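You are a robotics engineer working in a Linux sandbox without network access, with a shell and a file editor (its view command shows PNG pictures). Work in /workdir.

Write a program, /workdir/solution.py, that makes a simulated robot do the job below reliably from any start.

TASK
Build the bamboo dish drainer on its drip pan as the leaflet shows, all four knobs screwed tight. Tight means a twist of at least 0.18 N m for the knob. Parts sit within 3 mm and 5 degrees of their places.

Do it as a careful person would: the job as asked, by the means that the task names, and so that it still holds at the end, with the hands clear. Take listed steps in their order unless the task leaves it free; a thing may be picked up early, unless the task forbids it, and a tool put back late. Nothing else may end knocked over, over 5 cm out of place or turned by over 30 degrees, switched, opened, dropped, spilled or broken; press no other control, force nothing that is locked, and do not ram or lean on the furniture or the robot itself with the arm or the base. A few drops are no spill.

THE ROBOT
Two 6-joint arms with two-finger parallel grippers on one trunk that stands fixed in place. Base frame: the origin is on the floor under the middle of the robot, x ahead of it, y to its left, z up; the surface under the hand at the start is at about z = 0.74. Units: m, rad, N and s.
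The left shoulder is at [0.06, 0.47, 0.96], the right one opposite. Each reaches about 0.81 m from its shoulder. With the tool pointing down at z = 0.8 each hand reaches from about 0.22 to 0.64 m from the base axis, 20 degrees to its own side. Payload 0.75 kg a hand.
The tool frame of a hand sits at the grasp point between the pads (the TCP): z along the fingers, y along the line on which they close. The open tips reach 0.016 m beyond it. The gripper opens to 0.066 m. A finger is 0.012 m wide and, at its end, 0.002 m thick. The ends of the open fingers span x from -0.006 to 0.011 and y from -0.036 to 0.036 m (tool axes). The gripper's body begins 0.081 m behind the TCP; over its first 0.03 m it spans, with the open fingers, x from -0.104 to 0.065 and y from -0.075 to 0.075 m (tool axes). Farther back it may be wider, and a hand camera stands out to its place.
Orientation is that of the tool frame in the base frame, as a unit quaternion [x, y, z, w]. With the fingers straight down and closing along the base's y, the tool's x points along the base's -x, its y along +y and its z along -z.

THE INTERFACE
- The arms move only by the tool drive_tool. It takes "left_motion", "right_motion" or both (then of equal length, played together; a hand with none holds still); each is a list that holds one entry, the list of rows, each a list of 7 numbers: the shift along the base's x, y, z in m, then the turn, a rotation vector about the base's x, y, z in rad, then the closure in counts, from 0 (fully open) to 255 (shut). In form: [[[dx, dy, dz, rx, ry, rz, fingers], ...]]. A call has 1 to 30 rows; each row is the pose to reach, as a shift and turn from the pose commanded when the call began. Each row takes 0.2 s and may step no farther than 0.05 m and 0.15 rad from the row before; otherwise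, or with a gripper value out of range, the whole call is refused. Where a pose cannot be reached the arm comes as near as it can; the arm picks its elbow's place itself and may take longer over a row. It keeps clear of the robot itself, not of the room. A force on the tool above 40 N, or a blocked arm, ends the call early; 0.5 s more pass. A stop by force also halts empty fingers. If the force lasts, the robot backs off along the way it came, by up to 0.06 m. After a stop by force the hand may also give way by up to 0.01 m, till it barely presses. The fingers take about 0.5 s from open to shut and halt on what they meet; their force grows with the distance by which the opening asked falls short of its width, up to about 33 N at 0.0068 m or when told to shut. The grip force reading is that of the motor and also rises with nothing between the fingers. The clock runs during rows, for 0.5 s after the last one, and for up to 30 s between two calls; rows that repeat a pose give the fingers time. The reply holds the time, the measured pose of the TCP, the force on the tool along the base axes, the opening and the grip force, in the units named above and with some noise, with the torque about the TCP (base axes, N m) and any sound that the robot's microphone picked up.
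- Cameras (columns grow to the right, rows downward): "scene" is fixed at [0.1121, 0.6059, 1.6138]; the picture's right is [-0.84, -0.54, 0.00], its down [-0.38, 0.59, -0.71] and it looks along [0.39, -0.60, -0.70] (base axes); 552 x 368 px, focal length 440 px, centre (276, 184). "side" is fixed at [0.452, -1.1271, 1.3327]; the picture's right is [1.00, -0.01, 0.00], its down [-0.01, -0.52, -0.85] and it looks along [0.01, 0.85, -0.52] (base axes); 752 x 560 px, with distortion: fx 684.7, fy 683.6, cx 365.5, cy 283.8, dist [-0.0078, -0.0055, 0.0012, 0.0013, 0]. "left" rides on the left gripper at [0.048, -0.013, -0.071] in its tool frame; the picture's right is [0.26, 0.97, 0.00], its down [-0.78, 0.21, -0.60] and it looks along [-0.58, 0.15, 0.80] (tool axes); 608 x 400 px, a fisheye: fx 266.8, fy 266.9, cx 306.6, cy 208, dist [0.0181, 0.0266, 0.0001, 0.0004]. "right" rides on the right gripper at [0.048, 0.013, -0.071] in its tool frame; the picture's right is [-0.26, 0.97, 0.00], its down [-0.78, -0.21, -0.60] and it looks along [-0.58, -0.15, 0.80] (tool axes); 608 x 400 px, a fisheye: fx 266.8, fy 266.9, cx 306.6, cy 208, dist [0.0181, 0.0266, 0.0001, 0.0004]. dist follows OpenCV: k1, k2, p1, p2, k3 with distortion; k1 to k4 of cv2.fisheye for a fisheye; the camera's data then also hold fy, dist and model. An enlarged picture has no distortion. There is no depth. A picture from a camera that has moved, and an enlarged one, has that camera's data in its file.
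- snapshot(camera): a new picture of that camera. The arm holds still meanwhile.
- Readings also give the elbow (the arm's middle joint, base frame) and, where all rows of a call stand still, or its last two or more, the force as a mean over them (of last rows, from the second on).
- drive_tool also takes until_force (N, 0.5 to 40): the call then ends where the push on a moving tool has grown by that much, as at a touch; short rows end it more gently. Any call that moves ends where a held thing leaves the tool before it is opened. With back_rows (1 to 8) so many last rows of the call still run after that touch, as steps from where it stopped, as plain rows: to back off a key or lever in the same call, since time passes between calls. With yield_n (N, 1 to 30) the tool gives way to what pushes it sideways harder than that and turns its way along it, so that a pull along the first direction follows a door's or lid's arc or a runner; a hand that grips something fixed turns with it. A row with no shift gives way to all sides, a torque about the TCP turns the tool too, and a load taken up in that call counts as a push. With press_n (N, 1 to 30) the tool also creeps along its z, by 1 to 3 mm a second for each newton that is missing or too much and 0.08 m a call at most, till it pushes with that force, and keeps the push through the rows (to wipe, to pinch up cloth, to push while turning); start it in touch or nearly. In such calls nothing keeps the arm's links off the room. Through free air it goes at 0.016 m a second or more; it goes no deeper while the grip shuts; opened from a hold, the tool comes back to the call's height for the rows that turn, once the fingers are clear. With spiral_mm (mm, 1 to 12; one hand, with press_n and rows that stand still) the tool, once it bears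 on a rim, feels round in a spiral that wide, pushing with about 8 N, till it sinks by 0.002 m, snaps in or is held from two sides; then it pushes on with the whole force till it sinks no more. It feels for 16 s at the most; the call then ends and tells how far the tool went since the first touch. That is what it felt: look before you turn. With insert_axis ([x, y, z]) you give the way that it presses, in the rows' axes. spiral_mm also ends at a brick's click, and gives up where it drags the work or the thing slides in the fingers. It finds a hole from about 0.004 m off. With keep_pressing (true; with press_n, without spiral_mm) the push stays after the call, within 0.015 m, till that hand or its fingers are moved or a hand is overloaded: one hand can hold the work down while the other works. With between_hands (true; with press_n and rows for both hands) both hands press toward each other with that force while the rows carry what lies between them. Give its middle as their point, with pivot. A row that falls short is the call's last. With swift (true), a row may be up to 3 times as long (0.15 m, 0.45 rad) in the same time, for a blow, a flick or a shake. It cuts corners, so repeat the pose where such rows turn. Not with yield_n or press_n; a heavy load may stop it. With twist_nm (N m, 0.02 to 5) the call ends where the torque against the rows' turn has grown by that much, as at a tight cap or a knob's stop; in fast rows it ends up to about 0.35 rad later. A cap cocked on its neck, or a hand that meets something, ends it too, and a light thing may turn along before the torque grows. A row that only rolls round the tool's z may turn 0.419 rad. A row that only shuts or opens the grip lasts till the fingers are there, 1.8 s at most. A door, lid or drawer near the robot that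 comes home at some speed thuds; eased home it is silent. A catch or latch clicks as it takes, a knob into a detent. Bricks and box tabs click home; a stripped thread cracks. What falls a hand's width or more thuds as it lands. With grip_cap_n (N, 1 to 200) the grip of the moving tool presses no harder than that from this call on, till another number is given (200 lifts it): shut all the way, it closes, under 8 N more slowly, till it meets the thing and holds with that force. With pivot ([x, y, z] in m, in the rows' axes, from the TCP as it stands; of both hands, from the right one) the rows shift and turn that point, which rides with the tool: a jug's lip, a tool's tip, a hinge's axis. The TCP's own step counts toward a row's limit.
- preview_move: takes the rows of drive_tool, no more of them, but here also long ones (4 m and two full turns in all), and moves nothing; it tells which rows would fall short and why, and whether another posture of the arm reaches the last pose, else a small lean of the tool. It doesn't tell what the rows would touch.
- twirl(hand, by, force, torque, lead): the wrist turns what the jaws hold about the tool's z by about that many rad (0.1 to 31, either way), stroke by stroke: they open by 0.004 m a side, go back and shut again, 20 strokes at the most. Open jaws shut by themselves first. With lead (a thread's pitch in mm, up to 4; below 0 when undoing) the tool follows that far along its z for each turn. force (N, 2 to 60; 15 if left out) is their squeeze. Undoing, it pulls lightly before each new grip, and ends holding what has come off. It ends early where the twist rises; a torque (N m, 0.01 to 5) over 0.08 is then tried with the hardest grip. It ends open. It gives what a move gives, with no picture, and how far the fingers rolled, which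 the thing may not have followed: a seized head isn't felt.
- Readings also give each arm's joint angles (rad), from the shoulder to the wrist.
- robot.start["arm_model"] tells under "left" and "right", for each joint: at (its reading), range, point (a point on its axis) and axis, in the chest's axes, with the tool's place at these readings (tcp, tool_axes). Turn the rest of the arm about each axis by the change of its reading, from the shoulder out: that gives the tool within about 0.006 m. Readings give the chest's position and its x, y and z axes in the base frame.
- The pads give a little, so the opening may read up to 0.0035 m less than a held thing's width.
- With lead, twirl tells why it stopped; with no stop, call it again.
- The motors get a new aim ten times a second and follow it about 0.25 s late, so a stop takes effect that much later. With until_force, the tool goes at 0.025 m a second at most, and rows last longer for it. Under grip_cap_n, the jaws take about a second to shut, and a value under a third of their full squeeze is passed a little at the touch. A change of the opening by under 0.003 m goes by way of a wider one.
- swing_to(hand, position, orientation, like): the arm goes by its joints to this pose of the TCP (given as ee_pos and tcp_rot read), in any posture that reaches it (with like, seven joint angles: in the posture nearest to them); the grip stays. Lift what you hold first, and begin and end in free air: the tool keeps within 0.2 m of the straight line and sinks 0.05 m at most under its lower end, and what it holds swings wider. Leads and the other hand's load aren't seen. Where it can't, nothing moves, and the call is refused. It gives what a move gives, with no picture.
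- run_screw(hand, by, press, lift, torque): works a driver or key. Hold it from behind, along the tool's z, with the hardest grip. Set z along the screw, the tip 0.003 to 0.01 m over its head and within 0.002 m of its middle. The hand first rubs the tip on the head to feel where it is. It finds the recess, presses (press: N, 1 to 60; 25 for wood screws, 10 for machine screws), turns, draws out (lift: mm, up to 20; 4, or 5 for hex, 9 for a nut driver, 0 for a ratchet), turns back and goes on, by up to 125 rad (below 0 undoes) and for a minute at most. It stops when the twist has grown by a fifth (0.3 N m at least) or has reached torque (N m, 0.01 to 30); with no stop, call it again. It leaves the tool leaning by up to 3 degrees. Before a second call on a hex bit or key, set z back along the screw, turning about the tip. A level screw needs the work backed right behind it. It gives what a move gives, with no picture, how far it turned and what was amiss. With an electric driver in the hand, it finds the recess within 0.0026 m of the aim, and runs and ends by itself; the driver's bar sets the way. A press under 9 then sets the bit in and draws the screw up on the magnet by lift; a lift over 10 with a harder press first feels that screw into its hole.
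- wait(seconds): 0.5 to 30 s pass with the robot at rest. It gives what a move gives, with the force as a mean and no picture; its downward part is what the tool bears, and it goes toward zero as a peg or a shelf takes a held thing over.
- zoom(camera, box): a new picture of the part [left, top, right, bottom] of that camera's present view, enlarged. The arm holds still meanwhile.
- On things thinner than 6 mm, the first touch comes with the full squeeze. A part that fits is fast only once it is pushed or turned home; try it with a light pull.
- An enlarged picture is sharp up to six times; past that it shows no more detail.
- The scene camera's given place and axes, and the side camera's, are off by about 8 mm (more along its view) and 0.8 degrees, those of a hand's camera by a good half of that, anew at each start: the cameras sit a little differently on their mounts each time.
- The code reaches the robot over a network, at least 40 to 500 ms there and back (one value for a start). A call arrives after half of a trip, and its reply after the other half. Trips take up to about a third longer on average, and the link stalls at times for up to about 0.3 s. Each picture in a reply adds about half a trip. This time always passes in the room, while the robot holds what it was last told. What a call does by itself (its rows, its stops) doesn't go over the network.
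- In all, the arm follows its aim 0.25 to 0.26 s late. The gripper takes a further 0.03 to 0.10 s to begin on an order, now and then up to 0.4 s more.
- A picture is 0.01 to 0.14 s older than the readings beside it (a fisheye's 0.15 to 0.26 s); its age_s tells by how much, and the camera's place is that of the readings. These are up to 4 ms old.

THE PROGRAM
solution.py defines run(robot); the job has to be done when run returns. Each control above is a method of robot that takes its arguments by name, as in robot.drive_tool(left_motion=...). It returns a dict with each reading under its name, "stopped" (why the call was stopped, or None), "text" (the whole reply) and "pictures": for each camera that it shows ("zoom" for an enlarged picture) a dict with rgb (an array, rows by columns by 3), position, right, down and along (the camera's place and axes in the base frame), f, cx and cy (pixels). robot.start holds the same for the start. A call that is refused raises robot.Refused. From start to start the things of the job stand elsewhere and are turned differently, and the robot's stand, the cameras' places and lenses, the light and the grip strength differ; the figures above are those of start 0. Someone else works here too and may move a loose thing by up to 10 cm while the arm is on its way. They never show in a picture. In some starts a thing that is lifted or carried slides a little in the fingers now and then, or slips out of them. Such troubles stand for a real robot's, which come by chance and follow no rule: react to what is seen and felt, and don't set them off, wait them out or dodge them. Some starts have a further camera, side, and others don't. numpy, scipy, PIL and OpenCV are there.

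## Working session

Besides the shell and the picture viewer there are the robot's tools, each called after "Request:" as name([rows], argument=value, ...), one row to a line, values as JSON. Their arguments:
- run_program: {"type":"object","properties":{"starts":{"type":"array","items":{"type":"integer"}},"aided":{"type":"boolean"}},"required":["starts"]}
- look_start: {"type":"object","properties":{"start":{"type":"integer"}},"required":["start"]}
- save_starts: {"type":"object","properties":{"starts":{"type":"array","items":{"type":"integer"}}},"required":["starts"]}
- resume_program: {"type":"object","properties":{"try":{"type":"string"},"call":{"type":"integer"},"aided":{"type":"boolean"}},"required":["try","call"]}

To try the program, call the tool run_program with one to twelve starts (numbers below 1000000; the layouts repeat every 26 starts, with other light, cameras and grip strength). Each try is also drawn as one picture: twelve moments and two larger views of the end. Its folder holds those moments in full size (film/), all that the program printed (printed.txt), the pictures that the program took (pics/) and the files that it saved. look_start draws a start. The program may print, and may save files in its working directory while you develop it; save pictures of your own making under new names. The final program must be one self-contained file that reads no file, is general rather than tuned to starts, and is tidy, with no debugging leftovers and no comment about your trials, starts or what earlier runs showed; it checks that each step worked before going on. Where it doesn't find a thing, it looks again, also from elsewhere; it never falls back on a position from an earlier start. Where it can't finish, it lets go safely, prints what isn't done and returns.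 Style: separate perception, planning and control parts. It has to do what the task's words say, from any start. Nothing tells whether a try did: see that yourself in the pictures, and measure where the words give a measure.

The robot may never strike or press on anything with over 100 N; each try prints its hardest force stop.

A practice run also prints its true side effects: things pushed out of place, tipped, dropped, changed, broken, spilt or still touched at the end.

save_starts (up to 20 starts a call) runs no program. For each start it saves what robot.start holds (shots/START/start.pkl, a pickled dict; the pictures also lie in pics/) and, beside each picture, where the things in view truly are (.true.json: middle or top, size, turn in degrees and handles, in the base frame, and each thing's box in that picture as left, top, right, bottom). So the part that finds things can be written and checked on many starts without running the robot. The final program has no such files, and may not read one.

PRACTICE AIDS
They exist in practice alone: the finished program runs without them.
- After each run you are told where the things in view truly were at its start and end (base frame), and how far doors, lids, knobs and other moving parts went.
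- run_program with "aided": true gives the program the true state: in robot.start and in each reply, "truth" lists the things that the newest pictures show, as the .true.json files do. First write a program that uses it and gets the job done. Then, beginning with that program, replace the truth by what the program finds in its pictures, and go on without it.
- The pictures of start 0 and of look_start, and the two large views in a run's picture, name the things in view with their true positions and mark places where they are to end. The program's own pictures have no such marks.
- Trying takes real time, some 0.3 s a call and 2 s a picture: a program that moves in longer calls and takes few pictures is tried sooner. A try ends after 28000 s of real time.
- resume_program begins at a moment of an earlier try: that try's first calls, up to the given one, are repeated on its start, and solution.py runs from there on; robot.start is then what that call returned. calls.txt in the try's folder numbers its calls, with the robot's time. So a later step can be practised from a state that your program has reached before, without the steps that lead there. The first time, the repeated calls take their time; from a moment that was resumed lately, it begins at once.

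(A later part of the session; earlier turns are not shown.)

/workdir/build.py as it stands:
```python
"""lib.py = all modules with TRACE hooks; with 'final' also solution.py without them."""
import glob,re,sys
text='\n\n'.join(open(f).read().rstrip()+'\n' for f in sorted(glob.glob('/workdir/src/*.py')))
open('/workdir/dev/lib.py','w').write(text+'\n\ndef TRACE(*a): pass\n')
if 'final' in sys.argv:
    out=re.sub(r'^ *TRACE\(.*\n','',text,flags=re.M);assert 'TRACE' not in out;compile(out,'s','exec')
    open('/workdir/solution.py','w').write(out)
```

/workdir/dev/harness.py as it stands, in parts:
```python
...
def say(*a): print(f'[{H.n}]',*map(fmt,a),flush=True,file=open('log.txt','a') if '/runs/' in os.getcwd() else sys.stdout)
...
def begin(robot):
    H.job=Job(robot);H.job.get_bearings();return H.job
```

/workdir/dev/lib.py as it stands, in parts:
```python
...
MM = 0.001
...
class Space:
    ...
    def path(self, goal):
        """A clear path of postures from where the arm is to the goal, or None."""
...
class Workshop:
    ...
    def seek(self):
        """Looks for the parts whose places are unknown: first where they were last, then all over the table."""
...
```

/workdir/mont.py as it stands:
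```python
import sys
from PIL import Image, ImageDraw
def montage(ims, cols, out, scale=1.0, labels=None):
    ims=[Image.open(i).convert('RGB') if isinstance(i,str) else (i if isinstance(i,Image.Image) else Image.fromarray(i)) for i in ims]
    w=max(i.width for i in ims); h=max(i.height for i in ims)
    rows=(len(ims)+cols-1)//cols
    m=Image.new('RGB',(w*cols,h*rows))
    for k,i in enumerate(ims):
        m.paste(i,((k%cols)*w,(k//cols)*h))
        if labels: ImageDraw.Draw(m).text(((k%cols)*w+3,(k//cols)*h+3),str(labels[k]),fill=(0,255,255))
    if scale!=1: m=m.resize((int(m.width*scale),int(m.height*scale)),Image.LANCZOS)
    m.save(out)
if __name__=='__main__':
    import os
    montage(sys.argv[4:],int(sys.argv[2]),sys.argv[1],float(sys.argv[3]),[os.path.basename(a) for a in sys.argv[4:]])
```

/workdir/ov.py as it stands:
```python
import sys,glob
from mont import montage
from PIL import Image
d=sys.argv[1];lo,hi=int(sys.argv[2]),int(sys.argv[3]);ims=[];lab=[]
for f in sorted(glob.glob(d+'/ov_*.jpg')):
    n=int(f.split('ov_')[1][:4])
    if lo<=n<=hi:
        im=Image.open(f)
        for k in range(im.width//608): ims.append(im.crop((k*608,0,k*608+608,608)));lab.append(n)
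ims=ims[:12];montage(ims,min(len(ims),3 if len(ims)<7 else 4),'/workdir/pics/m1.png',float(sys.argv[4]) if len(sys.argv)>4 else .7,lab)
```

```bash
cd /workdir && python3 - <<'E'
import numpy as np
for run in ('019_start2','015_start2','015_start9'):
    R=[l.split() for l in open(f'runs/{run}/times.txt')]
    k=np.array([r[1] for r in R])[1:];D=np.diff(np.array([[float(x) for x in r[2:]] for r in R]),axis=0)
    print(run,len(R))
    for c in set(k):
        d=D[k==c];print('  ',c,len(d),'robot s',d[:,0].sum().round(),'real',d[:,1].sum().round(),'own cpu',d[:,2].sum().round())
    d=D[k=='drive_tool'];print('   fit real-cpu = a+b*robot',np.polyfit(d[:,0],d[:,1]-d[:,2],1))
E
cut -c1-170 runs/019_start2/log.txt | grep -v look | head -120
```

```text
019_start2 258
   drive_tool 176 robot s 431.0 real 294.0 own cpu 27.0
   zoom 81 robot s 0.0 real 104.0 own cpu 2.0
   fit real-cpu = a+b*robot [0.53140249 0.2184372 ]
[149] SAVED step
[149] SAVED step
[149] OP pick three-peg rail (0.33,-0.08,-92) R0/0 t 0 real 2 cpu 2
[153]     settle [-3.0 3.7 -9.8 3.6 3.8 3.0]
[154]     settle [0.2 0.9 2.0 16.2 -2.9 9.9]
[155]     settle [-1.3 -0.9 -0.7 16.3 -2.8 10.2]
[156]     settle [0.7 -0.6 -0.0 19.1 -2.7 10.1]
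[157]    closed 0.0211 0.022
[158] OP leg three-peg rail (0.33,-0.08,-91) ('(0.53,-0.49,40)', 43, None) t 259 real 13 cpu 2
[162]     settle [-0.3 1.1 -4.5 -4.7 -0.8 5.0]
[163]     settle [0.8 0.7 0.5 -4.9 -0.8 6.6]
[165] SAVED step
[165] OP slide drip pan (0.53,-0.16,-96) ('R115/0', '(0.42,-0.09,-76)') t 274 real 25 cpu 3
[168]     settle [-2.1 3.3 -9.0 2.6 1.5 0.5]
[169]     settle [1.0 1.4 2.2 4.0 0.3 6.8]
[170]     settle [-0.1 -0.1 -0.6 2.5 -3.8 5.7]
[171]    closed 0.0186 0.02
[171] SAVED slide
[172]    slid [13.1 -10.2 0.5 -4.7 -4.9 -28.2] [10.7 1.9 3.3] 0.0186
[177] SETBACK the drip pan is not where it was
[177] SAVED setback
[177] SAVED step
[208]     lead drip pan 0.6255 [456.0 -88.0 753.0] [0.68]
[208] SAVED step
[208] OP pick slat (0.51,0.10,3) L32/24 t 356 real 94 cpu 8
[211]     settle [-1.5 -0.7 -7.7 -3.1 3.0 -8.3]
[212]     settle [-0.6 -0.4 -0.1 -2.8 3.6 -15.3]
[213]    closed 0.011 0.012
[214] OP leg slat (0.51,0.10,2) ('(0.40,-0.09,-88)', 2, None) t 367 real 100 cpu 8
[219]    moved in hand [2.2 0.1 -1.2 -26.7 1.6 9.4] doubt 2.056
[220]    lined up [2.1 -0.1 22.3 -7.5 -5.2 -2.3]
[223]    moved in hand [-0.5 0.4 1.0 23.0 8.5 -5.0] doubt 3.248
[224]    lined up [-0.7 0.7 12.4 6.1 3.1 -1.7]
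[224] SAVED lined
[225]    lowered to 0.0133 [-0.6 0.1 11.6 0.6 -0.4 -1.7] [-4.7 6.6 0.4]
[226]    lowered to 0.0113 [-0.1 -0.3 11.8 -0.7 -1.8 -1.4] [-3.7 3.4 0.8]
[227]    lowered to 0.0063 [0.3 -0.1 6.5 -8.6 -8.6 0.4] [0.5 -1.1 0.9]
[228]    lowered to 0.0013 [-0.2 -1.6 2.2 -12.5 -13.3 2.4] [-0.5 -0.7 2.6]
[229]    lowered to -0.001 [-0.3 -1.9 0.9 -18.0 -13.7 3.1] [1.1 -2.0 5.7]
[231]    seen [-0.2 0.6 1.0 -15.4 -0.1 2.9]
[234]    released [-0.5 0.9 -0.8 -2.2 14.3 1.2]
[235] SAVED step
[235] OP pick slat (0.50,0.15,176) L32/24 t 400 real 135 cpu 10
[239]     settle [0.4 0.5 -7.1 3.8 0.4 2.7]
[240]     settle [1.5 -1.2 0.7 -4.8 -7.4 2.6]
[241]     settle [0.4 0.1 0.3 -4.7 -5.7 2.8]
[242]    closed 0.011 0.012
[243] OP leg slat (0.50,0.15,176) ('(0.43,-0.09,91)', 1, None) t 416 real 145 cpu 11
[248]    moved in hand [2.6 -0.5 4.6 -28.2 -30.2 2.3] doubt 0.915
[249]    lined up [-0.3 -0.3 20.7 -3.4 -0.8 -3.9]
[252]    moved in hand [0.5 2.6 -5.1 18.1 -10.9 9.5] doubt 0.5783
[253]    lined up [1.8 -0.6 15.3 -3.1 -3.6 9.3]
[253] SAVED lined
[254]    lowered to 0.0133 [1.3 -0.3 14.3 -1.7 -2.2 9.2] [6.3 -7.4 0.5]
[255]    lowered to 0.0113 [1.4 -0.3 14.3 -5.6 -3.2 12.9] [6.0 -7.3 4.8]
[256]    lowered to 0.0063 [1.6 -1.5 14.9 -19.2 -12.3 16.9] [3.4 -3.3 10.1]
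[257]    lowered to 0.0013 [2.7 -3.7 14.9 -38.8 -22.1 19.8] [1.3 0.8 16.2]
[258]    lowered to -0.001 [3.1 -4.8 13.1 -58.1 -35.5 21.4] [0.0 2.8 23.7]
[260]    seen [1.4 -0.7 14.9 -4.8 -75.2 -5.7]
[263]    released [-0.1 6.6 -6.5 22.4 -52.8 4.3]
[264] SAVED step
[264] OP pick slat (0.50,0.19,-178) L32/36 t 450 real 186 cpu 13
[268]     settle [1.0 0.2 -7.8 -2.1 0.8 -2.7]
[269]     settle [-0.3 -0.9 0.4 -10.9 -5.3 -1.5]
[270]    closed 0 0.012
[271] SETBACK the fingers missed the slat
[271] SAVED setback
[272] SAVED step
[272] OP pick slat (0.49,0.19,-178) L32/36 t 467 real 198 cpu 15
[274] SETBACK the slat is not where it was
[274] SAVED setback
[274] SAVED step
[279]     lead slat 0.5593 [536.0 300.0 748.0] [0.0]
[293]     lead slat 0.8382 [452.0 256.0 748.0] [1.0]
[293] SAVED step
[293] OP pick slat (0.45,0.25,26) L32/36 t 509 real 231 cpu 20
[296]     settle [0.4 -1.4 -9.6 -1.3 0.1 -0.3]
[297]     settle [-1.2 -0.2 -0.2 -3.0 1.6 -5.6]
[298]     settle [-0.2 1.0 0.1 -2.9 -1.1 -3.4]
[299]    closed 0.011 0.012
[300] OP leg slat (0.45,0.25,25) ('(0.38,0.00,-90)', False, 'R32/24') t 522 real 238 cpu 20
[306]     settle [-3.5 0.8 -0.7 -5.7 0.1 10.8]
[307]     settle [-0.4 0.4 1.4 -2.9 -5.3 9.6]
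[308]     settle [0.4 0.2 0.7 1.7 -7.3 13.7]
[309]    closed 0.011 0.012
[311] OP leg slat (0.38,0.00,-90) ('(0.51,-0.08,-88)', 0, None) t 544 real 257 cpu 21
[315]    moved in hand [0.1 0.7 1.0 -3.2 11.7 -3.2] doubt 1.419
[316]    lined up [-2.3 2.0 19.2 -3.0 -0.4 11.9]
[319]    moved in hand [-0.4 -0.6 1.3 -4.4 10.3 -0.5] doubt 0.3817
[320]    lined up [0.3 -0.6 12.6 2.7 1.5 -2.0]
[320] SAVED lined
[321]    lowered to 0.0133 [0.6 -0.7 13.1 1.0 7.7 -12.4] [-6.0 -3.8 0.6]
[322]    lowered to 0.0113 [0.2 -0.6 11.8 -0.4 8.5 -9.3] [-6.3 -3.5 1.2]
[323]    lowered to 0.0063 [-0.0 -0.3 6.7 -1.6 9.9 -8.9] [-6.0 -4.2 2.5]
[324]    lowered to 0.0013 [1.5 0.8 4.3 7.8 -1.6 -6.4] [1.6 -1.7 10.0]
[325]    lowered to -0.001 [1.3 0.8 2.1 16.1 -7.6 -10.0] [0.8 -0.8 12.6]
[327]    seen [1.2 -0.0 3.1 31.3 -3.9 -18.3]
[330]    released [2.2 0.0 3.0 34.1 0.1 -20.4]
[331] SAVED step
[331] SAVED step
[331] OP pick four-peg rail (0.41,0.32,-162) L2/24 t 569 real 288 cpu 24
[334]     settle [1.3 1.6 -10.2 10.0 -1.6 5.8]
[335]     settle [1.1 -0.3 1.0 6.8 -14.0 9.9]
[336]     settle [-1.1 0.2 -0.0 9.7 -9.1 7.6]
[337]     settle [-0.7 0.2 -0.3 8.8 -13.8 8.0]
[338]    closed 0.021 0.022
[339] OP leg four-peg rail (0.41,0.32,-162) ('(0.37,-0.09,-88)', 1, None) t 581 real 296 cpu 24
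[343]    moved in hand [1.4 0.9 -0.5 -1.3 3.5 0.1] doubt 0.8357
[344]    lined up [1.2 0.2 31.9 1.8 -2.3 -0.3]
[347]    moved in hand [-0.0 -0.4 1.1 -2.1 -2.5 -1.2] doubt 0.3648
[348]    lined up [0.7 -0.2 29.4 2.3 1.2 -1.4]
[348] SAVED lined
[349]    lowered to 0.0275 [0.5 0.1 28.1 3.9 3.0 -0.3] [0.4 -0.6 1.8]
[350]    lowered to 0.0255 [0.7 -0.0 24.1 2.6 1.7 2.5] [-0.3 -1.1 2.2]
[351]    lowered to 0.0205 [0.5 0.1 19.8 2.8 2.3 6.2] [-0.3 -0.8 1.2]
[352]    lowered to 0.0155 [-0.4 0.3 13.4 1.8 0.0 5.4] [1.4 -0.7 2.0]
[353]    lowered to 0.0105 [-0.7 0.1 8.8 1.4 1.3 -0.0] [0.0 -0.9 1.7]
[354]    lowered to 0.0055 [-0.5 -0.0 5.8 1.6 1.9 3.3] [1.0 -1.6 1.8]
[355]    lowered to 0.0005 [-0.4 -0.2 -0.1 1.8 1.7 4.3] [0.5 -0.8 1.9]
[356]    lowered to -0.001 [-0.3 -0.8 -0.8 -2.8 3.1 5.7] [1.9 -3.5 5.5]Traceback (most recent call last):
  File "<stdin>", line 3, in <module>
FileNotFoundError: [Errno 2] No such file or directory: 'runs/015_start2/times.txt'
```

```bash
cd /workdir && cut -c1-150 runs/022_start2/log.txt | head -40; echo; cut -c1-130 runs/021_start2/log.txt | head -60
```

```text
[411]    look pa:105/97 ra:262/68 fr:78/58 sl:129/99 sl:20/55 sl:27/86 sl:38/0 kn:215/41
[411]    moved in hand [-3.8 -0.9 5.2 -3.4 39.8 0.1] doubt 0.4576
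[415]    look pa:98/97 ra:259/83 fr:80/69 sl:12/100 sl:21/93 sl:39/0 kn:24/100 kn:201/35
[415]    moved in hand [-0.0 -0.1 -0.1 0.2 -1.0 -0.4] doubt 0.4317
[415] SAVED lined
[417]    lowered to 15.5 [0.1 -0.8 16.4] [0.8 -1.7 1.2]
[418]    lowered to 14.5 [0.1 -1.6 15.9] [0.9 -2.0 8.0]
[419]    lowered to 14 [0.3 -1.2 15.7] [2.7 -5.8 10.4]
[420]    lowered to 13.5 [0.3 -1.2 15.7] [2.9 -6.2 9.8]
[421]    lowered to 13 [0.5 -0.9 15.7] [3.1 -5.5 11.4]
[422]    lowered to 9 [1.3 -1.4 14.5] [2.0 -4.6 16.2]
[424]    look pa:102/96 ra:238/84 fr:72/86 sl:13/100 sl:24/77 sl:43/0 kn:186/72
[424]    seen False [5.0 0.3 11.0]
[428]    look pa:109/92 ra:285/79 fr:135/76 sl:33/93 sl:29/21 sl:33/75 sl:26/0 kn:69/96 kn:209/86
[428]    moved in hand [-0.0 0.2 -0.3 -8.9 24.7 -4.2] doubt 0.239
[428] SAVED lined
[430]    lowered to 15.5 [1.3 -0.3 13.8] [2.4 -5.1 -0.1]
[431]    lowered to 14.5 [0.4 0.8 11.9] [4.0 -5.1 -0.4]
[432]    lowered to 14 [-0.4 0.5 12.5] [-1.8 3.9 -2.2]
[433]    lowered to 13.5 [0.2 -0.4 14.5] [-2.1 4.2 -1.6]
[434]    lowered to 9 [0.0 -0.6 10.7] [2.0 -4.0 0.4]
[435]    lowered to 3.5 [0.4 -0.5 6.0] [1.3 -3.4 10.7]
[437]    look pa:112/92 ra:256/87 fr:117/80 sl:38/98 sl:36/30 sl:35/74 sl:47/0 kn:76/96 kn:211/55
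[437]    seen True [0.5 0.5 5.1]
[438]    stroke 0.06755 [3.5 1.3 1.3] 0.0261 2.878 [114.1 -18.4]
[439]    back [8.6 2.4 3.3] [114.2 -10.4]
[441]    nudged [-2.7 -2.3 0.9]
[443]    nudged [-4.0 -1.3 -1.6]
[445]    nudged [-2.1 -0.0 -1.5]
[446]    stroke -0.01905 [-1.3 -2.6 3.4] 0 2.891 [113.3 -0.0]
[447]    back [-0.7 -2.2 1.5] [111.7 -3.3]
[449]    nudged [-2.2 -0.3 -1.0]
[451]    nudged [0.5 1.1 -1.1]
[452]    stroke 0.00172 [1.0 0.8 1.2] 0 2.888 [112.0 -7.9]
[453]    back [0.1 1.5 -0.8] [112.5 -9.3]
[454]    stroke -0.02671 [0.9 0.3 0.5] 0 2.891 [108.4 -6.6]
[455]    back [-0.3 0.5 0.9] [114.1 -9.2]
[456]    stroke -0.003733 [1.5 -1.0 3.5] 0 2.896 [107.5 -4.4]
[457]    back [0.3 1.2 1.2] [109.1 -13.6]
[458]    stroke 0.004517 [1.4 -1.3 3.6] 0 2.884 [104.1 -6.2]

[408]    lowered to 0.0125 [-0.2 1.0 11.8 3.3 7.7 1.8] [1.0 -2.6 1.6]
[409]    lowered to 0.01 [-0.2 0.9 11.7 7.1 10.0 1.3] [-4.0 7.8 -0.5]
[410]    lowered to 0.007 [0.3 -0.2 6.5 10.8 14.2 1.5] [-4.3 6.4 0.4]
[411]    lowered to 0.004 [0.2 -1.5 6.1 5.3 9.8 2.0] [1.1 -2.0 -0.1]
[412]    lowered to 0.002 [0.2 -1.2 5.5 3.5 7.6 0.5] [2.3 -5.1 9.2]
[412] down tcp [0.0 -2.3 24.2] axis [1.2 -3.4] q6 -1.068 gap 0.0258 [2.3 -5.1 9.2] Tz -0.000 33.1 685
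[413] stroke tcp [-1.3 -2.5 22.8] axis [6.6 -11.6] q6 2.891 gap 0.0258 [-0.8 1.2 2.4] Tz -0.041 33.5 688.3
[414]    look pa:20/39 ra:107/92 fr:39/92 sl:15/100 kn:48/34
[414] seen [0.2 -1.2 5.5 3.5 7.6 0.5]
[416]   back tcp [0.1 -1.1 20.7] axis [5.0 -13.9] q6 0.973 gap 0.0408 [0.1 -0.2 0.5] Tz -0.030 0.1 692
[417]   back tcp [-0.4 -0.2 17.5] axis [5.3 -13.3] q6 -0.956 gap 0.0408 [1.8 -2.2 0.7] Tz -0.009 0.2 693.8
[418]   back tcp [0.5 0.5 17.4] axis [8.1 -9.2] q6 -2.891 gap 0.0408 [-1.3 1.9 -1.1] Tz 0.040 0 695.7
[419]   nudge tcp [0.1 0.7 25.8] axis [1.5 -0.6] q6 -2.893 gap 0.0408 [-1.7 3.4 -2.0] Tz 0.040 0 696.9
[420]   nudge tcp [0.0 0.9 24.8] axis [1.4 -0.5] q6 -2.896 gap 0.0408 [4.8 -6.7 -0.5] Tz -0.010 0.1 698
[421]   closed tcp [-0.5 1.0 23.3] axis [1.5 -0.2] q6 -2.899 gap 0.0269 [4.5 -5.7 -0.4] Tz 0.000 9.6 700
[422] stroke tcp [-0.8 -0.8 27.0] axis [4.1 -0.3] q6 2.889 gap 0.0264 [1.6 -3.1 -0.7] Tz -0.029 10 704.4
[423]    look pa:20/9 ra:106/9 fr:39/91 sl:16/100 kn:72/36
[423] seen [0.1 -1.2 5.5 3.5 7.6 0.5]
[425]   back tcp [-2.2 1.0 25.7] axis [2.9 9.4] q6 0.971 gap 0.0403 [-0.9 1.1 -0.9] Tz -0.020 0.1 708.1
[426]   back tcp [-3.0 -0.3 27.1] axis [-1.6 2.7] q6 -0.963 gap 0.0403 [-1.8 0.5 -0.5] Tz 0.030 0.1 709.9
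[427]   back tcp [-2.0 -0.6 27.2] axis [3.4 3.2] q6 -2.902 gap 0.0403 [2.6 -3.8 1.1] Tz -0.019 0.1 711.7
[428]   nudge tcp [-1.5 -1.6 25.7] axis [7.4 -1.6] q6 -2.904 gap 0.0403 [1.7 -3.1 1.2] Tz -0.019 0.1 712.8
[429]   nudge tcp [-0.3 -0.5 25.3] axis [7.4 -1.8] q6 -2.903 gap 0.0403 [2.6 -2.9 1.5] Tz -0.040 0 713.9
[430]   closed tcp [-1.2 0.7 21.4] axis [6.6 -3.3] q6 -2.900 gap 0.0269 [0.2 -2.9 -0.1] Tz 0.030 9.4 715.9
[431] stroke tcp [-1.4 0.3 22.6] axis [4.2 0.0] q6 2.883 gap 0.0262 [-0.4 0.1 0.8] Tz -0.070 10 720.6
[432]    look pa:21/8 ra:100/15 fr:40/82 sl:16/94 kn:64/37
[432] seen [0.1 -1.2 5.5 3.5 7.6 0.5]
[434]   back tcp [0.6 0.6 24.1] axis [3.8 -4.4] q6 -2.892 gap 0.0403 [2.0 -3.6 0.1] Tz -0.030 0.1 726.3
[435]   nudge tcp [0.8 0.4 24.7] axis [2.6 -6.0] q6 -2.895 gap 0.0403 [-3.8 5.2 -0.5] Tz 0.040 0 727.3
[436]   closed tcp [-0.9 -0.2 25.4] axis [2.0 -3.2] q6 -2.894 gap 0.0266 [-1.5 2.8 0.8] Tz 0.010 9.2 729.4
[437] stroke tcp [0.5 -1.5 25.3] axis [4.6 -4.7] q6 2.887 gap 0.0262 [0.4 -0.6 1.0] Tz -0.020 9.9 733.2
[438]    look pa:21/20 ra:97/47 fr:40/90 sl:16/100 kn:73/56
[438] seen [-0.3 -0.2 2.0 58.7 -10.9 -0.5]
[440]   back tcp [1.1 -0.9 23.9] axis [3.6 -4.2] q6 -2.898 gap 0.0403 [0.0 0.2 0.4] Tz -0.010 0 739
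[441]   nudge tcp [-0.1 0.7 21.8] axis [-0.3 1.1] q6 -2.905 gap 0.0403 [3.5 -5.4 0.0] Tz -0.040 0.1 740
[442]   closed tcp [-1.0 0.4 21.7] axis [-1.4 -0.5] q6 -2.906 gap 0.027 [-0.1 -0.6 -0.7] Tz 0.030 10.3 742.1
[443] stroke tcp [-0.4 -0.9 21.5] axis [4.8 1.9] q6 2.883 gap 0.0262 [1.9 -3.6 0.4] Tz -0.019 9.5 746.3
[444]    look pa:19/42 ra:97/59 fr:39/92 sl:14/100 kn:67/70
[444] seen [-0.8 -0.8 1.9 65.2 -9.3 0.5]
[446]   back tcp [-0.2 0.4 20.0] axis [1.0 2.5] q6 -2.895 gap 0.0403 [3.2 -2.8 0.2] Tz -0.010 0.1 752
[447]   nudge tcp [0.1 -0.4 22.2] axis [2.5 1.5] q6 -2.899 gap 0.0403 [-2.8 4.9 -1.6] Tz 0.010 0.1 753
[448]   closed tcp [-0.3 -1.0 23.2] axis [2.5 1.3] q6 -2.896 gap 0.0267 [-2.9 3.6 0.6] Tz -0.010 9.7 755.1
[449] stroke tcp [0.4 -1.1 23.4] axis [4.1 -0.2] q6 2.886 gap 0.0262 [1.9 -3.3 0.4] Tz -0.029 9.9 758.9
[450]    look pa:19/45 ra:99/60 fr:40/94 sl:15/100 kn:73/75
[450] seen [-1.1 -1.0 1.5 69.5 12.0 -0.6]
[452]   back tcp [-0.2 0.3 20.2] axis [5.3 2.3] q6 -2.904 gap 0.0403 [-1.5 2.2 -1.5] Tz -0.001 0.2 764.6
[453]   closed tcp [-0.5 -0.8 21.1] axis [4.7 -2.0] q6 -2.907 gap 0.0267 [0.8 -0.9 0.4] Tz 0.020 10.1 767
[454] stroke tcp [2.2 -1.3 24.9] axis [10.2 -0.3] q6 2.881 gap 0.0269 [3.0 -4.7 0.8] Tz -0.119 11.2 771
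[455]    look pa:18/41 ra:99/0 fr:40/52 sl:15/0 kn:68/88
[455] seen [-0.2 -0.7 4.1 44.1 31.4 0.6]
[457]   back tcp [0.8 -1.5 23.3] axis [4.7 -2.7] q6 -2.895 gap 0.0406 [-0.1 -1.1 -0.1] Tz 0.010 0 776.7
[458]   nudge tcp [-0.2 -0.0 21.7] axis [2.5 1.4] q6 -2.898 gap 0.0406 [4.6 -7.2 -0.9] Tz -0.010 0.1 777.7
[459]   nudge tcp [-0.4 0.7 22.0] axis [-2.5 4.6] q6 -2.896 gap 0.0406 [-1.1 2.3 -2.0] Tz 0.010 0 778.8
[460]   nudge tcp [-0.4 0.9 22.8] axis [-1.4 6.3] q6 -2.896 gap 0.0406 [-2.1 1.6 -2.5] Tz 0.030 0 779.8
[461]   closed tcp [-0.3 -0.0 24.9] axis [1.2 6.9] q6 -2.898 gap 0.0264 [-1.7 3.5 -1.0] Tz -0.031 9.9 781.9
[462] CALL drive_tool stopped in row 3 (left hand): the held thing left the tool; the commanded pose is now the measured one ['sto
[462] stroke tcp [-7.6 -5.9 27.2] axis [-6.9 -2.7] q6 -2.036 gap 0.0154 [0.9 -2.7 1.1] Tz -0.021 0.6 783.6
[463]    look pa:19/20 ra:98/28 fr:40/66 sl:16/100 kn:77/79
[463] seen [-2.2 0.9 0.8 -40.1 52.8 -2.6]
[463] SAVED snug
```

```bash
cd /workdir && ls runs/022_start2 | tr '\n' ' '; python3 ov.py runs/022_start2 412 480 0.6
```

```text
calls.txt film film.png log.txt ov_0411.jpg ov_0415.jpg ov_0424.jpg ov_0428.jpg ov_0437.jpg ov_0498.jpg ov_0501.jpg ov_0511.jpg pics printed.txt solution.py state_415.pkl state_428.pkl state_499.pkl times.txt 
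```

View /workdir/pics/m1.png

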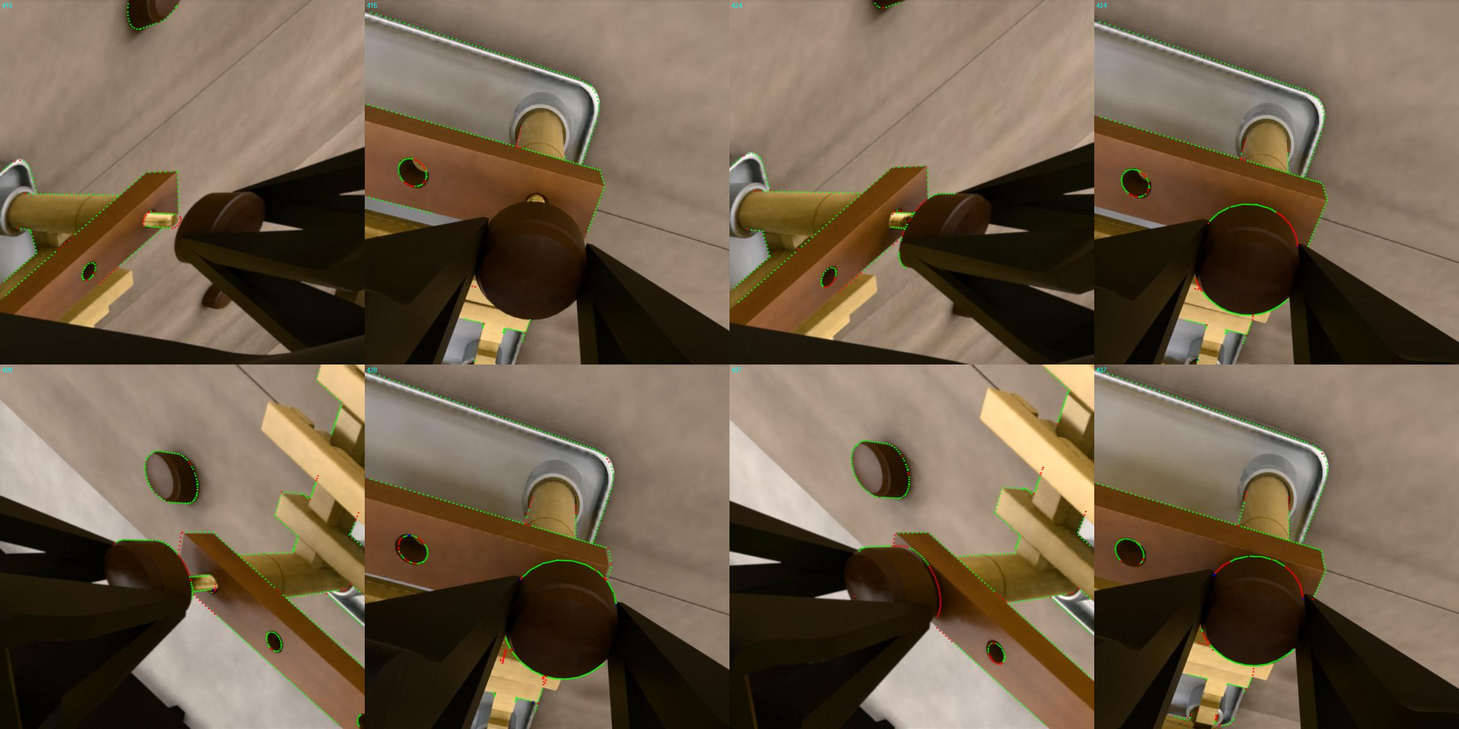

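```bash
cd /workdir && cut -c1-130 runs/021_start2/log.txt | sed -n 61,100p; cat runs/021_start2/solution.py | tail -22
```

```text
[465]   back tcp [-6.1 -4.5 27.0] axis [-8.4 -1.9] q6 -1.000 gap 0.04 [-2.4 4.6 -0.6] Tz 0.021 0 787
[466]   nudge tcp [3.7 -0.3 23.1] axis [0.7 -13.0] q6 -0.981 gap 0.04 [0.1 -2.0 1.9] Tz -0.000 0.2 788.2
[467]   nudge tcp [-0.8 0.5 18.2] axis [-5.4 -4.5] q6 -0.985 gap 0.04 [2.8 -3.6 1.1] Tz -0.021 0.1 789.3
[468]   nudge tcp [-0.8 -0.2 18.9] axis [-3.4 -6.5] q6 -0.984 gap 0.04 [-4.6 6.4 -0.1] Tz 0.001 0.1 790.3
[469] closed tcp [-0.2 -0.5 19.0] axis [-3.5 -6.5] q6 -0.986 gap 0.0266 [-3.6 4.3 0.3] Tz -0.019 4.8 792.4
[470]   tighten tcp [-0.1 -0.5 19.0] axis [-3.2 -7.1] q6 -0.969 gap 0.0266 [-1.4 3.8 0.7] Tz -0.080 5.3 793.6
[471]   tighten tcp [-0.0 -0.5 18.9] axis [-2.9 -6.1] q6 -0.940 gap 0.0266 [-1.5 2.0 2.4] Tz -0.110 5.2 794.9
[472]   tighten tcp [0.1 -0.5 18.9] axis [-2.6 -7.0] q6 -0.915 gap 0.0267 [-1.8 2.8 1.2] Tz -0.090 5.5 796.1
[473]   tighten tcp [-1.2 -0.4 18.8] axis [-5.1 -1.4] q6 -0.716 gap 0.0274 [-3.6 2.2 3.6] Tz -0.129 8.1 798
[474] closed tcp [-1.3 -0.3 18.8] axis [-6.9 0.6] q6 -0.712 gap 0.0272 [-0.6 1.2 2.3] Tz -0.120 9.6 799.5
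[475]   tighten tcp [-1.3 -0.3 18.8] axis [-6.2 1.7] q6 -0.684 gap 0.0272 [-5.3 6.9 1.6] Tz -0.100 10.3 800.8
[476]   tighten tcp [-1.1 -0.4 18.6] axis [-5.6 0.4] q6 -0.648 gap 0.0269 [-1.6 2.5 5.1] Tz -0.060 9.8 802.5
[477]   tighten tcp [-1.3 -0.2 18.5] axis [-7.0 -0.2] q6 -0.620 gap 0.0267 [-1.6 0.7 5.1] Tz -0.092 9.8 804.2
[478]   tighten tcp [-1.3 0.2 18.4] axis [-6.1 2.1] q6 -0.427 gap 0.0259 [-0.3 0.2 4.9] Tz -0.111 9.5 806.1
[479] closed tcp [-1.2 0.3 18.4] axis [-8.4 0.3] q6 -0.419 gap 0.0258 [-2.2 2.7 4.1] Tz -0.080 19.2 807.1
[480]   tighten tcp [-1.2 0.3 18.3] axis [-7.7 1.9] q6 -0.407 gap 0.0258 [-1.8 1.0 4.0] Tz -0.190 19.2 808.4
[481]   tighten tcp [-1.1 0.5 18.3] axis [-7.1 0.8] q6 -0.373 gap 0.0258 [-0.5 -0.8 5.9] Tz -0.211 18.9 809.6
[482]   tighten tcp [-1.0 0.5 18.2] axis [-8.5 0.3] q6 -0.342 gap 0.0258 [-2.1 -0.2 5.6] Tz -0.210 18.2 810.9
[483]   tighten tcp [0.0 1.7 18.3] axis [-10.1 4.3] q6 -0.150 gap 0.0251 [-3.4 4.7 1.9] Tz -0.293 19.9 813.2
[484] closed tcp [0.1 1.7 18.3] axis [-10.0 4.1] q6 -0.144 gap 0.025 [-1.6 1.1 4.4] Tz -0.253 32.4 814.8
[485]   tighten tcp [0.2 1.8 18.3] axis [-9.6 3.6] q6 -0.128 gap 0.025 [-1.1 0.3 4.9] Tz -0.364 32.1 816
[486]   tighten tcp [0.5 1.8 18.3] axis [-9.2 2.7] q6 -0.101 gap 0.025 [-0.5 -0.5 5.4] Tz -0.373 32.9 817.2
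[487]   tighten tcp [0.8 1.7 18.4] axis [-10.5 2.7] q6 -0.075 gap 0.025 [-1.1 0.4 5.0] Tz -0.451 33 818.5
[488]   tighten tcp [1.9 2.4 18.3] axis [-9.1 2.3] q6 0.105 gap 0.025 [-3.9 6.6 0.9] Tz -0.570 31.8 820.3
    st('down');S.put(part,S.pan,part.pose(),SETTLING)
    try:
      for k in range(9):
        s=roll(2.9-L.joints[5],twist_nm=.12);st('stroke');see()
        if s: break
        arm.grip(.04)
        for j in range(3 if k<2 else 1): roll(-5.8/(3 if k<2 else 1));st('  back')
        p=seat_pose(S,seat,local)[:3,3]*(1,1,0)+Z*(part.pose()[2,3]+.0195)
        for j in range(3):
            e=p-L.pose()[:3,3]
            if length(e)>.001: arm.nudge(e,p);st('  nudge')
        arm.grip(0,grip_cap_n=12);st('  closed')
      save('snug')
      arm.grip(.04);roll(-1-L.joints[5]);st('  back');p=seat_pose(S,seat,local)[:3,3]+Z*.0195
      for j in range(3):
            e=p-L.pose()[:3,3]
            if length(e)>.001: arm.nudge(e,p);st('  nudge')
      for cap in (8,12,20,200):
        arm.grip(0,grip_cap_n=cap);st('closed')
        for j in range(3): roll(.03,.02);st('  tighten')
        roll(.2,.05);st('  tighten')
    except Exception: say(traceback.format_exc()[-400:])
```

```bash
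cd /workdir && python3 build.py && mkdir -p dev/maps && cat > solution.py <<'E'
import sys; sys.path.insert(0,'/workdir/dev')
from harness import *
def run(robot):
    job=begin(robot);s=job.scene
    say('missing',[str(p) for p in s.parts if not p.located],s.table.round(3))
    job.hands.seek()
    n=int(os.getcwd().split('start')[-1])
    pickle.dump(([l.errors for l in s.linkages],[p.local for p in s.parts],s.table,[(x.corners/MM,x.material,F) for x,F in s.fixtures]),open(f'/workdir/dev/maps/{n}.pkl','wb'))
E
for n in 0 1 2 3 4 5 6 7 8 9 21 22; do cp runs/010_start$n/scene2.pkl dev/maps/$n.pkl; done
```

```text
(no output)
```

Request:
run_program(starts=[10,11,12,13,14,15,16], aided=true)

```text
start 10: the program ran to its end; ended at 53 s after 34 calls; force stops 0; side effects: none; picture: runs/023_start10/film.png
truly, at the start (base frame, m): drip pan middle [0.593, -0.101, 0.753], turned -100.0 degrees; end frame middle [0.58, -0.344, 0.75], turned -88.0 degrees; end frame middle [0.608, -0.529, 0.75], turned -66.0 degrees; slat middle [0.55, 0.078, 0.748], turned 0.0 degrees; slat middle [0.599, 0.121, 0.748], turned 3.0 degrees; slat middle [0.545, 0.164, 0.748], turned 2.0 degrees; slat middle [0.559, 0.201, 0.748], turned -2.0 degrees; slat middle [0.607, 0.244, 0.748], turned 4.0 degrees; four-peg rail middle [0.556, 0.403, 0.747], turned -60.0 degrees; long peg middle [0.415, -0.364, 0.803], turned -79.0 degrees; long peg middle [0.423, -0.406, 0.803], turned -79.0 degrees; long peg middle [0.43, -0.447, 0.803], turned -79.0 degrees; long peg middle [0.438, -0.488, 0.803], turned -79.0 degrees; three-peg rail middle [0.412, -0.085, 0.747], turned -93.0 degrees; short peg middle [0.377, -0.393, 0.786], turned -79.0 degrees; short peg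 middle [0.385, -0.434, 0.786], turned -79.0 degrees
truly, at the end (base frame, m): drip pan middle [0.593, -0.101, 0.753], turned -100.0 degrees; end frame middle [0.58, -0.344, 0.75], turned -88.0 degrees; end frame middle [0.608, -0.529, 0.75], turned -66.0 degrees; slat middle [0.55, 0.078, 0.748], turned 0.0 degrees; slat middle [0.599, 0.121, 0.748], turned 3.0 degrees; slat middle [0.545, 0.164, 0.748], turned 2.0 degrees; slat middle [0.559, 0.201, 0.748], turned -2.0 degrees; slat middle [0.607, 0.244, 0.748], turned 4.0 degrees; four-peg rail middle [0.556, 0.403, 0.747], turned -60.0 degrees; long peg middle [0.415, -0.364, 0.803], turned -79.0 degrees; long peg middle [0.423, -0.406, 0.803], turned -79.0 degrees; long peg middle [0.43, -0.447, 0.803], turned -79.0 degrees; long peg middle [0.438, -0.488, 0.803], turned -79.0 degrees; three-peg rail middle [0.412, -0.085, 0.747], turned -93.0 degrees; short peg middle [0.377, -0.393, 0.786], turned -79.0 degrees; short peg middle [0.385, -0.434, 0.786], turned -79.0 degrees

start 11: the program ran to its end; ended at 56 s after 34 calls; force stops 0; side effects: none; picture: runs/023_start11/film.png
truly, at the start (base frame, m): drip pan middle [0.599, -0.098, 0.753], turned -94.0 degrees; end frame middle [0.562, -0.335, 0.75], turned -100.0 degrees; end frame middle [0.692, -0.497, 0.75], turned -82.0 degrees; slat middle [0.55, 0.078, 0.748], turned 0.0 degrees; slat middle [0.504, 0.121, 0.748], turned 3.0 degrees; slat middle [0.55, 0.166, 0.748], turned 1.0 degrees; slat middle [0.479, 0.209, 0.748], turned -3.0 degrees; slat middle [0.545, 0.254, 0.748], turned 0.0 degrees; four-peg rail middle [0.655, 0.295, 0.747], turned -180.0 degrees; long peg middle [0.407, -0.34, 0.803], turned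 -88.0 degrees; long peg middle [0.408, -0.382, 0.803], turned -88.0 degrees; long peg middle [0.409, -0.424, 0.803], turned -88.0 degrees; long peg middle [0.411, -0.465, 0.803], turned -88.0 degrees; three-peg rail middle [0.383, -0.129, 0.747], turned 106.0 degrees; short peg middle [0.365, -0.362, 0.786], turned -88.0 degrees; short peg middle [0.367, -0.404, 0.786], turned -88.0 degrees
truly, at the end (base frame, m): drip pan middle [0.599, -0.098, 0.753], turned -94.0 degrees; end frame middle [0.562, -0.335, 0.75], turned -100.0 degrees; end frame middle [0.692, -0.497, 0.75], turned -82.0 degrees; slat middle [0.55, 0.078, 0.748], turned 0.0 degrees; slat middle [0.504, 0.121, 0.748], turned 3.0 degrees; slat middle [0.55, 0.166, 0.748], turned 1.0 degrees; slat middle [0.479, 0.209, 0.748], turned -3.0 degrees; slat middle [0.545, 0.254, 0.748], turned 0.0 degrees; four-peg rail middle [0.655, 0.295, 0.747], turned -180.0 degrees; long peg middle [0.407, -0.34, 0.803], turned -88.0 degrees; long peg middle [0.408, -0.382, 0.803], turned -88.0 degrees; long peg middle [0.409, -0.424, 0.803], turned -88.0 degrees; long peg middle [0.411, -0.465, 0.803], turned -88.0 degrees; three-peg rail middle [0.383, -0.129, 0.747], turned 106.0 degrees; short peg middle [0.365, -0.362, 0.786], turned -88.0 degrees; short peg middle [0.367, -0.404, 0.786], turned -88.0 degrees

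start 12: the program ran to its end; ended at 85 s after 39 calls; force stops 0; side effects: none; picture: runs/023_start12/film.png
truly, at the start (base frame, m): drip pan middle [0.55, -0.215, 0.753], turned -88.0 degrees; end frame middle [0.595, -0.441, 0.75], turned -95.0 degrees; end frame middle [0.641, -0.625, 0.75], turned -106.0 degrees; slat middle [0.567, -0.038, 0.748], turned -3.0 degrees; slat middle [0.51, 0.006, 0.748], turned 4.0 degrees; slat middle [0.638, 0.194, 0.748], turned 171.0 degrees; slat middle [0.533, 0.112, 0.748], turned 1.0 degrees; slat middle [0.55, 0.146, 0.748], turned 0.0 degrees; four-peg rail middle [0.48, 0.307, 0.747], turned -7.0 degrees; long peg middle [0.44, -0.408, 0.803], turned -101.0 degrees; long peg middle [0.432, -0.449, 0.803], turned -101.0 degrees; long peg middle [0.424, -0.49, 0.803], turned -101.0 degrees; long peg middle [0.416, -0.531, 0.803], turned -101.0 degrees; three-peg rail middle [0.364, -0.17, 0.747], turned -80.0 degrees; short peg middle [0.395, -0.42, 0.786], turned -101.0 degrees; short peg middle [0.387, -0.461, 0.786], turned -101.0 degrees
truly, at the end (base frame, m): drip pan middle [0.55, -0.215, 0.753], turned -88.0 degrees; end frame middle [0.595, -0.441, 0.75], turned -95.0 degrees; end frame middle [0.641, -0.625, 0.75], turned -106.0 degrees; slat middle [0.567, -0.038, 0.748], turned -3.0 degrees; slat middle [0.51, 0.006, 0.748], turned 4.0 degrees; slat middle [0.638, 0.194, 0.748], turned 171.0 degrees; slat middle [0.533, 0.112, 0.748], turned 1.0 degrees; slat middle [0.55, 0.146, 0.748], turned 0.0 degrees; four-peg rail middle [0.48, 0.307, 0.747], turned -7.0 degrees; long peg middle [0.44, -0.408, 0.803], turned -101.0 degrees; long peg middle [0.432, -0.449,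 0.803], turned -101.0 degrees; long peg middle [0.424, -0.49, 0.803], turned -101.0 degrees; long peg middle [0.416, -0.531, 0.803], turned -101.0 degrees; three-peg rail middle [0.364, -0.17, 0.747], turned -80.0 degrees; short peg middle [0.395, -0.42, 0.786], turned -101.0 degrees; short peg middle [0.387, -0.461, 0.786], turned -101.0 degrees

start 13: the program ran to its end; ended at 53 s after 34 calls; force stops 0; side effects: none; picture: runs/023_start13/film.png
truly, at the start (base frame, m): drip pan middle [0.532, -0.15, 0.753], turned -95.0 degrees; end frame middle [0.546, -0.396, 0.75], turned -90.0 degrees; end frame middle [0.601, -0.571, 0.75], turned -79.0 degrees; slat middle [0.506, 0.026, 0.748], turned 1.0 degrees; slat middle [0.519, 0.063, 0.748], turned -2.0 degrees; slat middle [0.461, 0.112, 0.748], turned -1.0 degrees; slat middle [0.52, 0.153, 0.748], turned -2.0 degrees; slat middle [0.509, 0.212, 0.748], turned -3.0 degrees; four-peg rail middle [0.542, 0.355, 0.747], turned 50.0 degrees; long peg middle [0.348, -0.404, 0.803], turned -94.0 degrees; long peg middle [0.345, -0.446, 0.803], turned -94.0 degrees; long peg middle [0.343, -0.488, 0.803], turned -94.0 degrees; long peg middle [0.34, -0.53, 0.803], turned -94.0 degrees; three-peg rail middle [0.362, -0.132, 0.747], turned -90.0 degrees; short peg middle [0.305, -0.423, 0.786], turned -94.0 degrees; short peg middle [0.302, -0.464, 0.786], turned -94.0 degrees
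truly, at the end (base frame, m): drip pan middle [0.532, -0.15, 0.753], turned -95.0 degrees; end frame middle [0.546, -0.396, 0.75], turned -90.0 degrees; end frame middle [0.601, -0.571, 0.75], turned -79.0 degrees; slat middle [0.506, 0.026, 0.748], turned 1.0 degrees; slat middle [0.519, 0.063, 0.748], turned -2.0 degrees; slat middle [0.461, 0.112, 0.748], turned -1.0 degrees; slat middle [0.52, 0.153, 0.748], turned -2.0 degrees; slat middle [0.509, 0.212, 0.748], turned -3.0 degrees; four-peg rail middle [0.542, 0.355, 0.747], turned 50.0 degrees; long peg middle [0.348, -0.404, 0.803], turned -94.0 degrees; long peg middle [0.345, -0.446, 0.803], turned -94.0 degrees; long peg middle [0.343, -0.488, 0.803], turned -94.0 degrees; long peg middle [0.34, -0.53, 0.803], turned -94.0 degrees; three-peg rail middle [0.362, -0.132, 0.747], turned -90.0 degrees; short peg middle [0.305, -0.423, 0.786], turned -94.0 degrees; short peg middle [0.302, -0.464, 0.786], turned -94.0 degrees

start 14: the program ran to its end; ended at 52 s after 34 calls; force stops 0; side effects: none; picture: runs/023_start14/film.png
truly, at the start (base frame, m): drip pan middle [0.625, -0.057, 0.753], turned -94.0 degrees; end frame middle [0.649, -0.284, 0.75], turned -85.0 degrees; end frame middle [0.725, -0.462, 0.75], turned -82.0 degrees; slat middle [0.564, 0.121, 0.748], turned -4.0 degrees; slat middle [0.6, 0.181, 0.748], turned -1.0 degrees; slat middle [0.6, 0.212, 0.748], turned 0.0 degrees; slat middle [0.59, 0.466, 0.748], turned -175.0 degrees; slat middle [0.548, 0.333, 0.748], turned 0.0 degrees; four-peg rail middle [0.618, 0.379, 0.747], turned 180.0 degrees; long peg middle [0.499, -0.319, 0.803], turned -109.0 degrees; long peg middle [0.485, -0.359, 0.803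], turned -109.0 degrees; long peg middle [0.472, -0.398, 0.803], turned -109.0 degrees; long peg middle [0.459, -0.438, 0.803], turned -109.0 degrees; three-peg rail middle [0.421, -0.091, 0.747], turned -83.0 degrees; short peg middle [0.452, -0.325, 0.786], turned -109.0 degrees; short peg middle [0.439, -0.365, 0.786], turned -109.0 degrees
truly, at the end (base frame, m): drip pan middle [0.625, -0.057, 0.753], turned -94.0 degrees; end frame middle [0.649, -0.284, 0.75], turned -85.0 degrees; end frame middle [0.725, -0.462, 0.75], turned -82.0 degrees; slat middle [0.564, 0.121, 0.748], turned -4.0 degrees; slat middle [0.6, 0.181, 0.748], turned -1.0 degrees; slat middle [0.6, 0.212, 0.748], turned 0.0 degrees; slat middle [0.59, 0.466, 0.748], turned -175.0 degrees; slat middle [0.548, 0.333, 0.748], turned 0.0 degrees; four-peg rail middle [0.618, 0.379, 0.747], turned 180.0 degrees; long peg middle [0.499, -0.319, 0.803], turned -109.0 degrees; long peg middle [0.485, -0.359, 0.803], turned -109.0 degrees; long peg middle [0.472, -0.398, 0.803], turned -109.0 degrees; long peg middle [0.459, -0.438, 0.803], turned -109.0 degrees; three-peg rail middle [0.421, -0.091, 0.747], turned -83.0 degrees; short peg middle [0.452, -0.325, 0.786], turned -109.0 degrees; short peg middle [0.439, -0.365, 0.786], turned -109.0 degrees

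start 15: the program ran to its end; ended at 53 s after 34 calls; force stops 0; side effects: none; picture: runs/023_start15/film.png
truly, at the start (base frame, m): drip pan middle [0.554, -0.099, 0.753], turned -90.0 degrees; end frame middle [0.576, -0.328, 0.75], turned -90.0 degrees; end frame middle [0.647, -0.483, 0.75], turned -88.0 degrees; slat middle [0.5, 0.083, 0.748], turned -2.0 degrees; slat middle [0.506, 0.12, 0.748], turned 0.0 degrees; slat middle [0.552, 0.151, 0.748], turned 1.0 degrees; slat middle [0.457, 0.411, 0.748], turned -171.0 degrees; slat middle [0.555, 0.236, 0.748], turned -2.0 degrees; four-peg rail middle [0.497, 0.315, 0.747], turned -170.0 degrees; long peg middle [0.402, -0.354, 0.803], turned -102.0 degrees; long peg middle [0.393, -0.395, 0.803], turned -102.0 degrees; long peg middle [0.384, -0.436, 0.803], turned -102.0 degrees; long peg middle [0.375, -0.478, 0.803], turned -102.0 degrees; three-peg rail middle [0.39, -0.16, 0.747], turned -99.0 degrees; short peg middle [0.356, -0.366, 0.786], turned -102.0 degrees; short peg middle [0.348, -0.407, 0.786], turned -102.0 degrees
truly, at the end (base frame, m): drip pan middle [0.554, -0.099, 0.753], turned -90.0 degrees; end frame middle [0.576, -0.328, 0.75], turned -90.0 degrees; end frame middle [0.647, -0.483, 0.75], turned -88.0 degrees; slat middle [0.5, 0.083, 0.748], turned -2.0 degrees; slat middle [0.506, 0.12, 0.748], turned 0.0 degrees; slat middle [0.552, 0.151, 0.748], turned 1.0 degrees; slat middle [0.457, 0.411, 0.748], turned -171.0 degrees; slat middle [0.555, 0.236, 0.748], turned -2.0 degrees; four-peg rail middle [0.497, 0.315, 0.747], turned -170.0 degrees; long peg middle [0.402, -0.354, 0.803], turned -102.0 degrees; long peg middle [0.393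, -0.395, 0.803], turned -102.0 degrees; long peg middle [0.384, -0.436, 0.803], turned -102.0 degrees; long peg middle [0.375, -0.478, 0.803], turned -102.0 degrees; three-peg rail middle [0.39, -0.16, 0.747], turned -99.0 degrees; short peg middle [0.356, -0.366, 0.786], turned -102.0 degrees; short peg middle [0.348, -0.407, 0.786], turned -102.0 degrees

start 16: the program ran to its end; ended at 57 s after 34 calls; force stops 0; side effects: none; picture: runs/023_start16/film.png
truly, at the start (base frame, m): drip pan middle [0.616, -0.109, 0.753], turned -89.0 degrees; end frame middle [0.704, -0.34, 0.75], turned -95.0 degrees; end frame middle [0.629, -0.528, 0.75], turned -107.0 degrees; slat middle [0.613, 0.081, 0.748], turned -3.0 degrees; slat middle [0.605, 0.126, 0.748], turned 4.0 degrees; slat middle [0.6, 0.162, 0.748], turned 0.0 degrees; slat middle [0.63, 0.209, 0.748], turned -179.0 degrees; slat middle [0.675, 0.249, 0.748], turned 0.0 degrees; four-peg rail middle [0.607, 0.308, 0.747], turned -3.0 degrees; long peg middle [0.482, -0.297, 0.803], turned -97.0 degrees; long peg middle [0.477, -0.339, 0.803], turned -97.0 degrees; long peg middle [0.472, -0.38, 0.803], turned -97.0 degrees; long peg middle [0.467, -0.422, 0.803], turned -97.0 degrees; three-peg rail middle [0.413, -0.077, 0.747], turned -107.0 degrees; short peg middle [0.438, -0.313, 0.786], turned -97.0 degrees; short peg middle [0.433, -0.354, 0.786], turned -97.0 degrees
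truly, at the end (base frame, m): drip pan middle [0.616, -0.109, 0.753], turned -89.0 degrees; end frame middle [0.704, -0.34, 0.75], turned -95.0 degrees; end frame middle [0.629, -0.528, 0.75], turned -107.0 degrees; slat middle [0.613, 0.081, 0.748], turned -3.0 degrees; slat middle [0.605, 0.126, 0.748], turned 4.0 degrees; slat middle [0.6, 0.162, 0.748], turned 0.0 degrees; slat middle [0.63, 0.209, 0.748], turned -179.0 degrees; slat middle [0.675, 0.249, 0.748], turned 0.0 degrees; four-peg rail middle [0.607, 0.308, 0.747], turned -3.0 degrees; long peg middle [0.482, -0.297, 0.803], turned -97.0 degrees; long peg middle [0.477, -0.339, 0.803], turned -97.0 degrees; long peg middle [0.472, -0.38, 0.803], turned -97.0 degrees; long peg middle [0.467, -0.422, 0.803], turned -97.0 degrees; three-peg rail middle [0.413, -0.077, 0.747], turned -107.0 degrees; short peg middle [0.438, -0.313, 0.786], turned -97.0 degrees; short peg middle [0.433, -0.354, 0.786], turned -97.0 degrees
```

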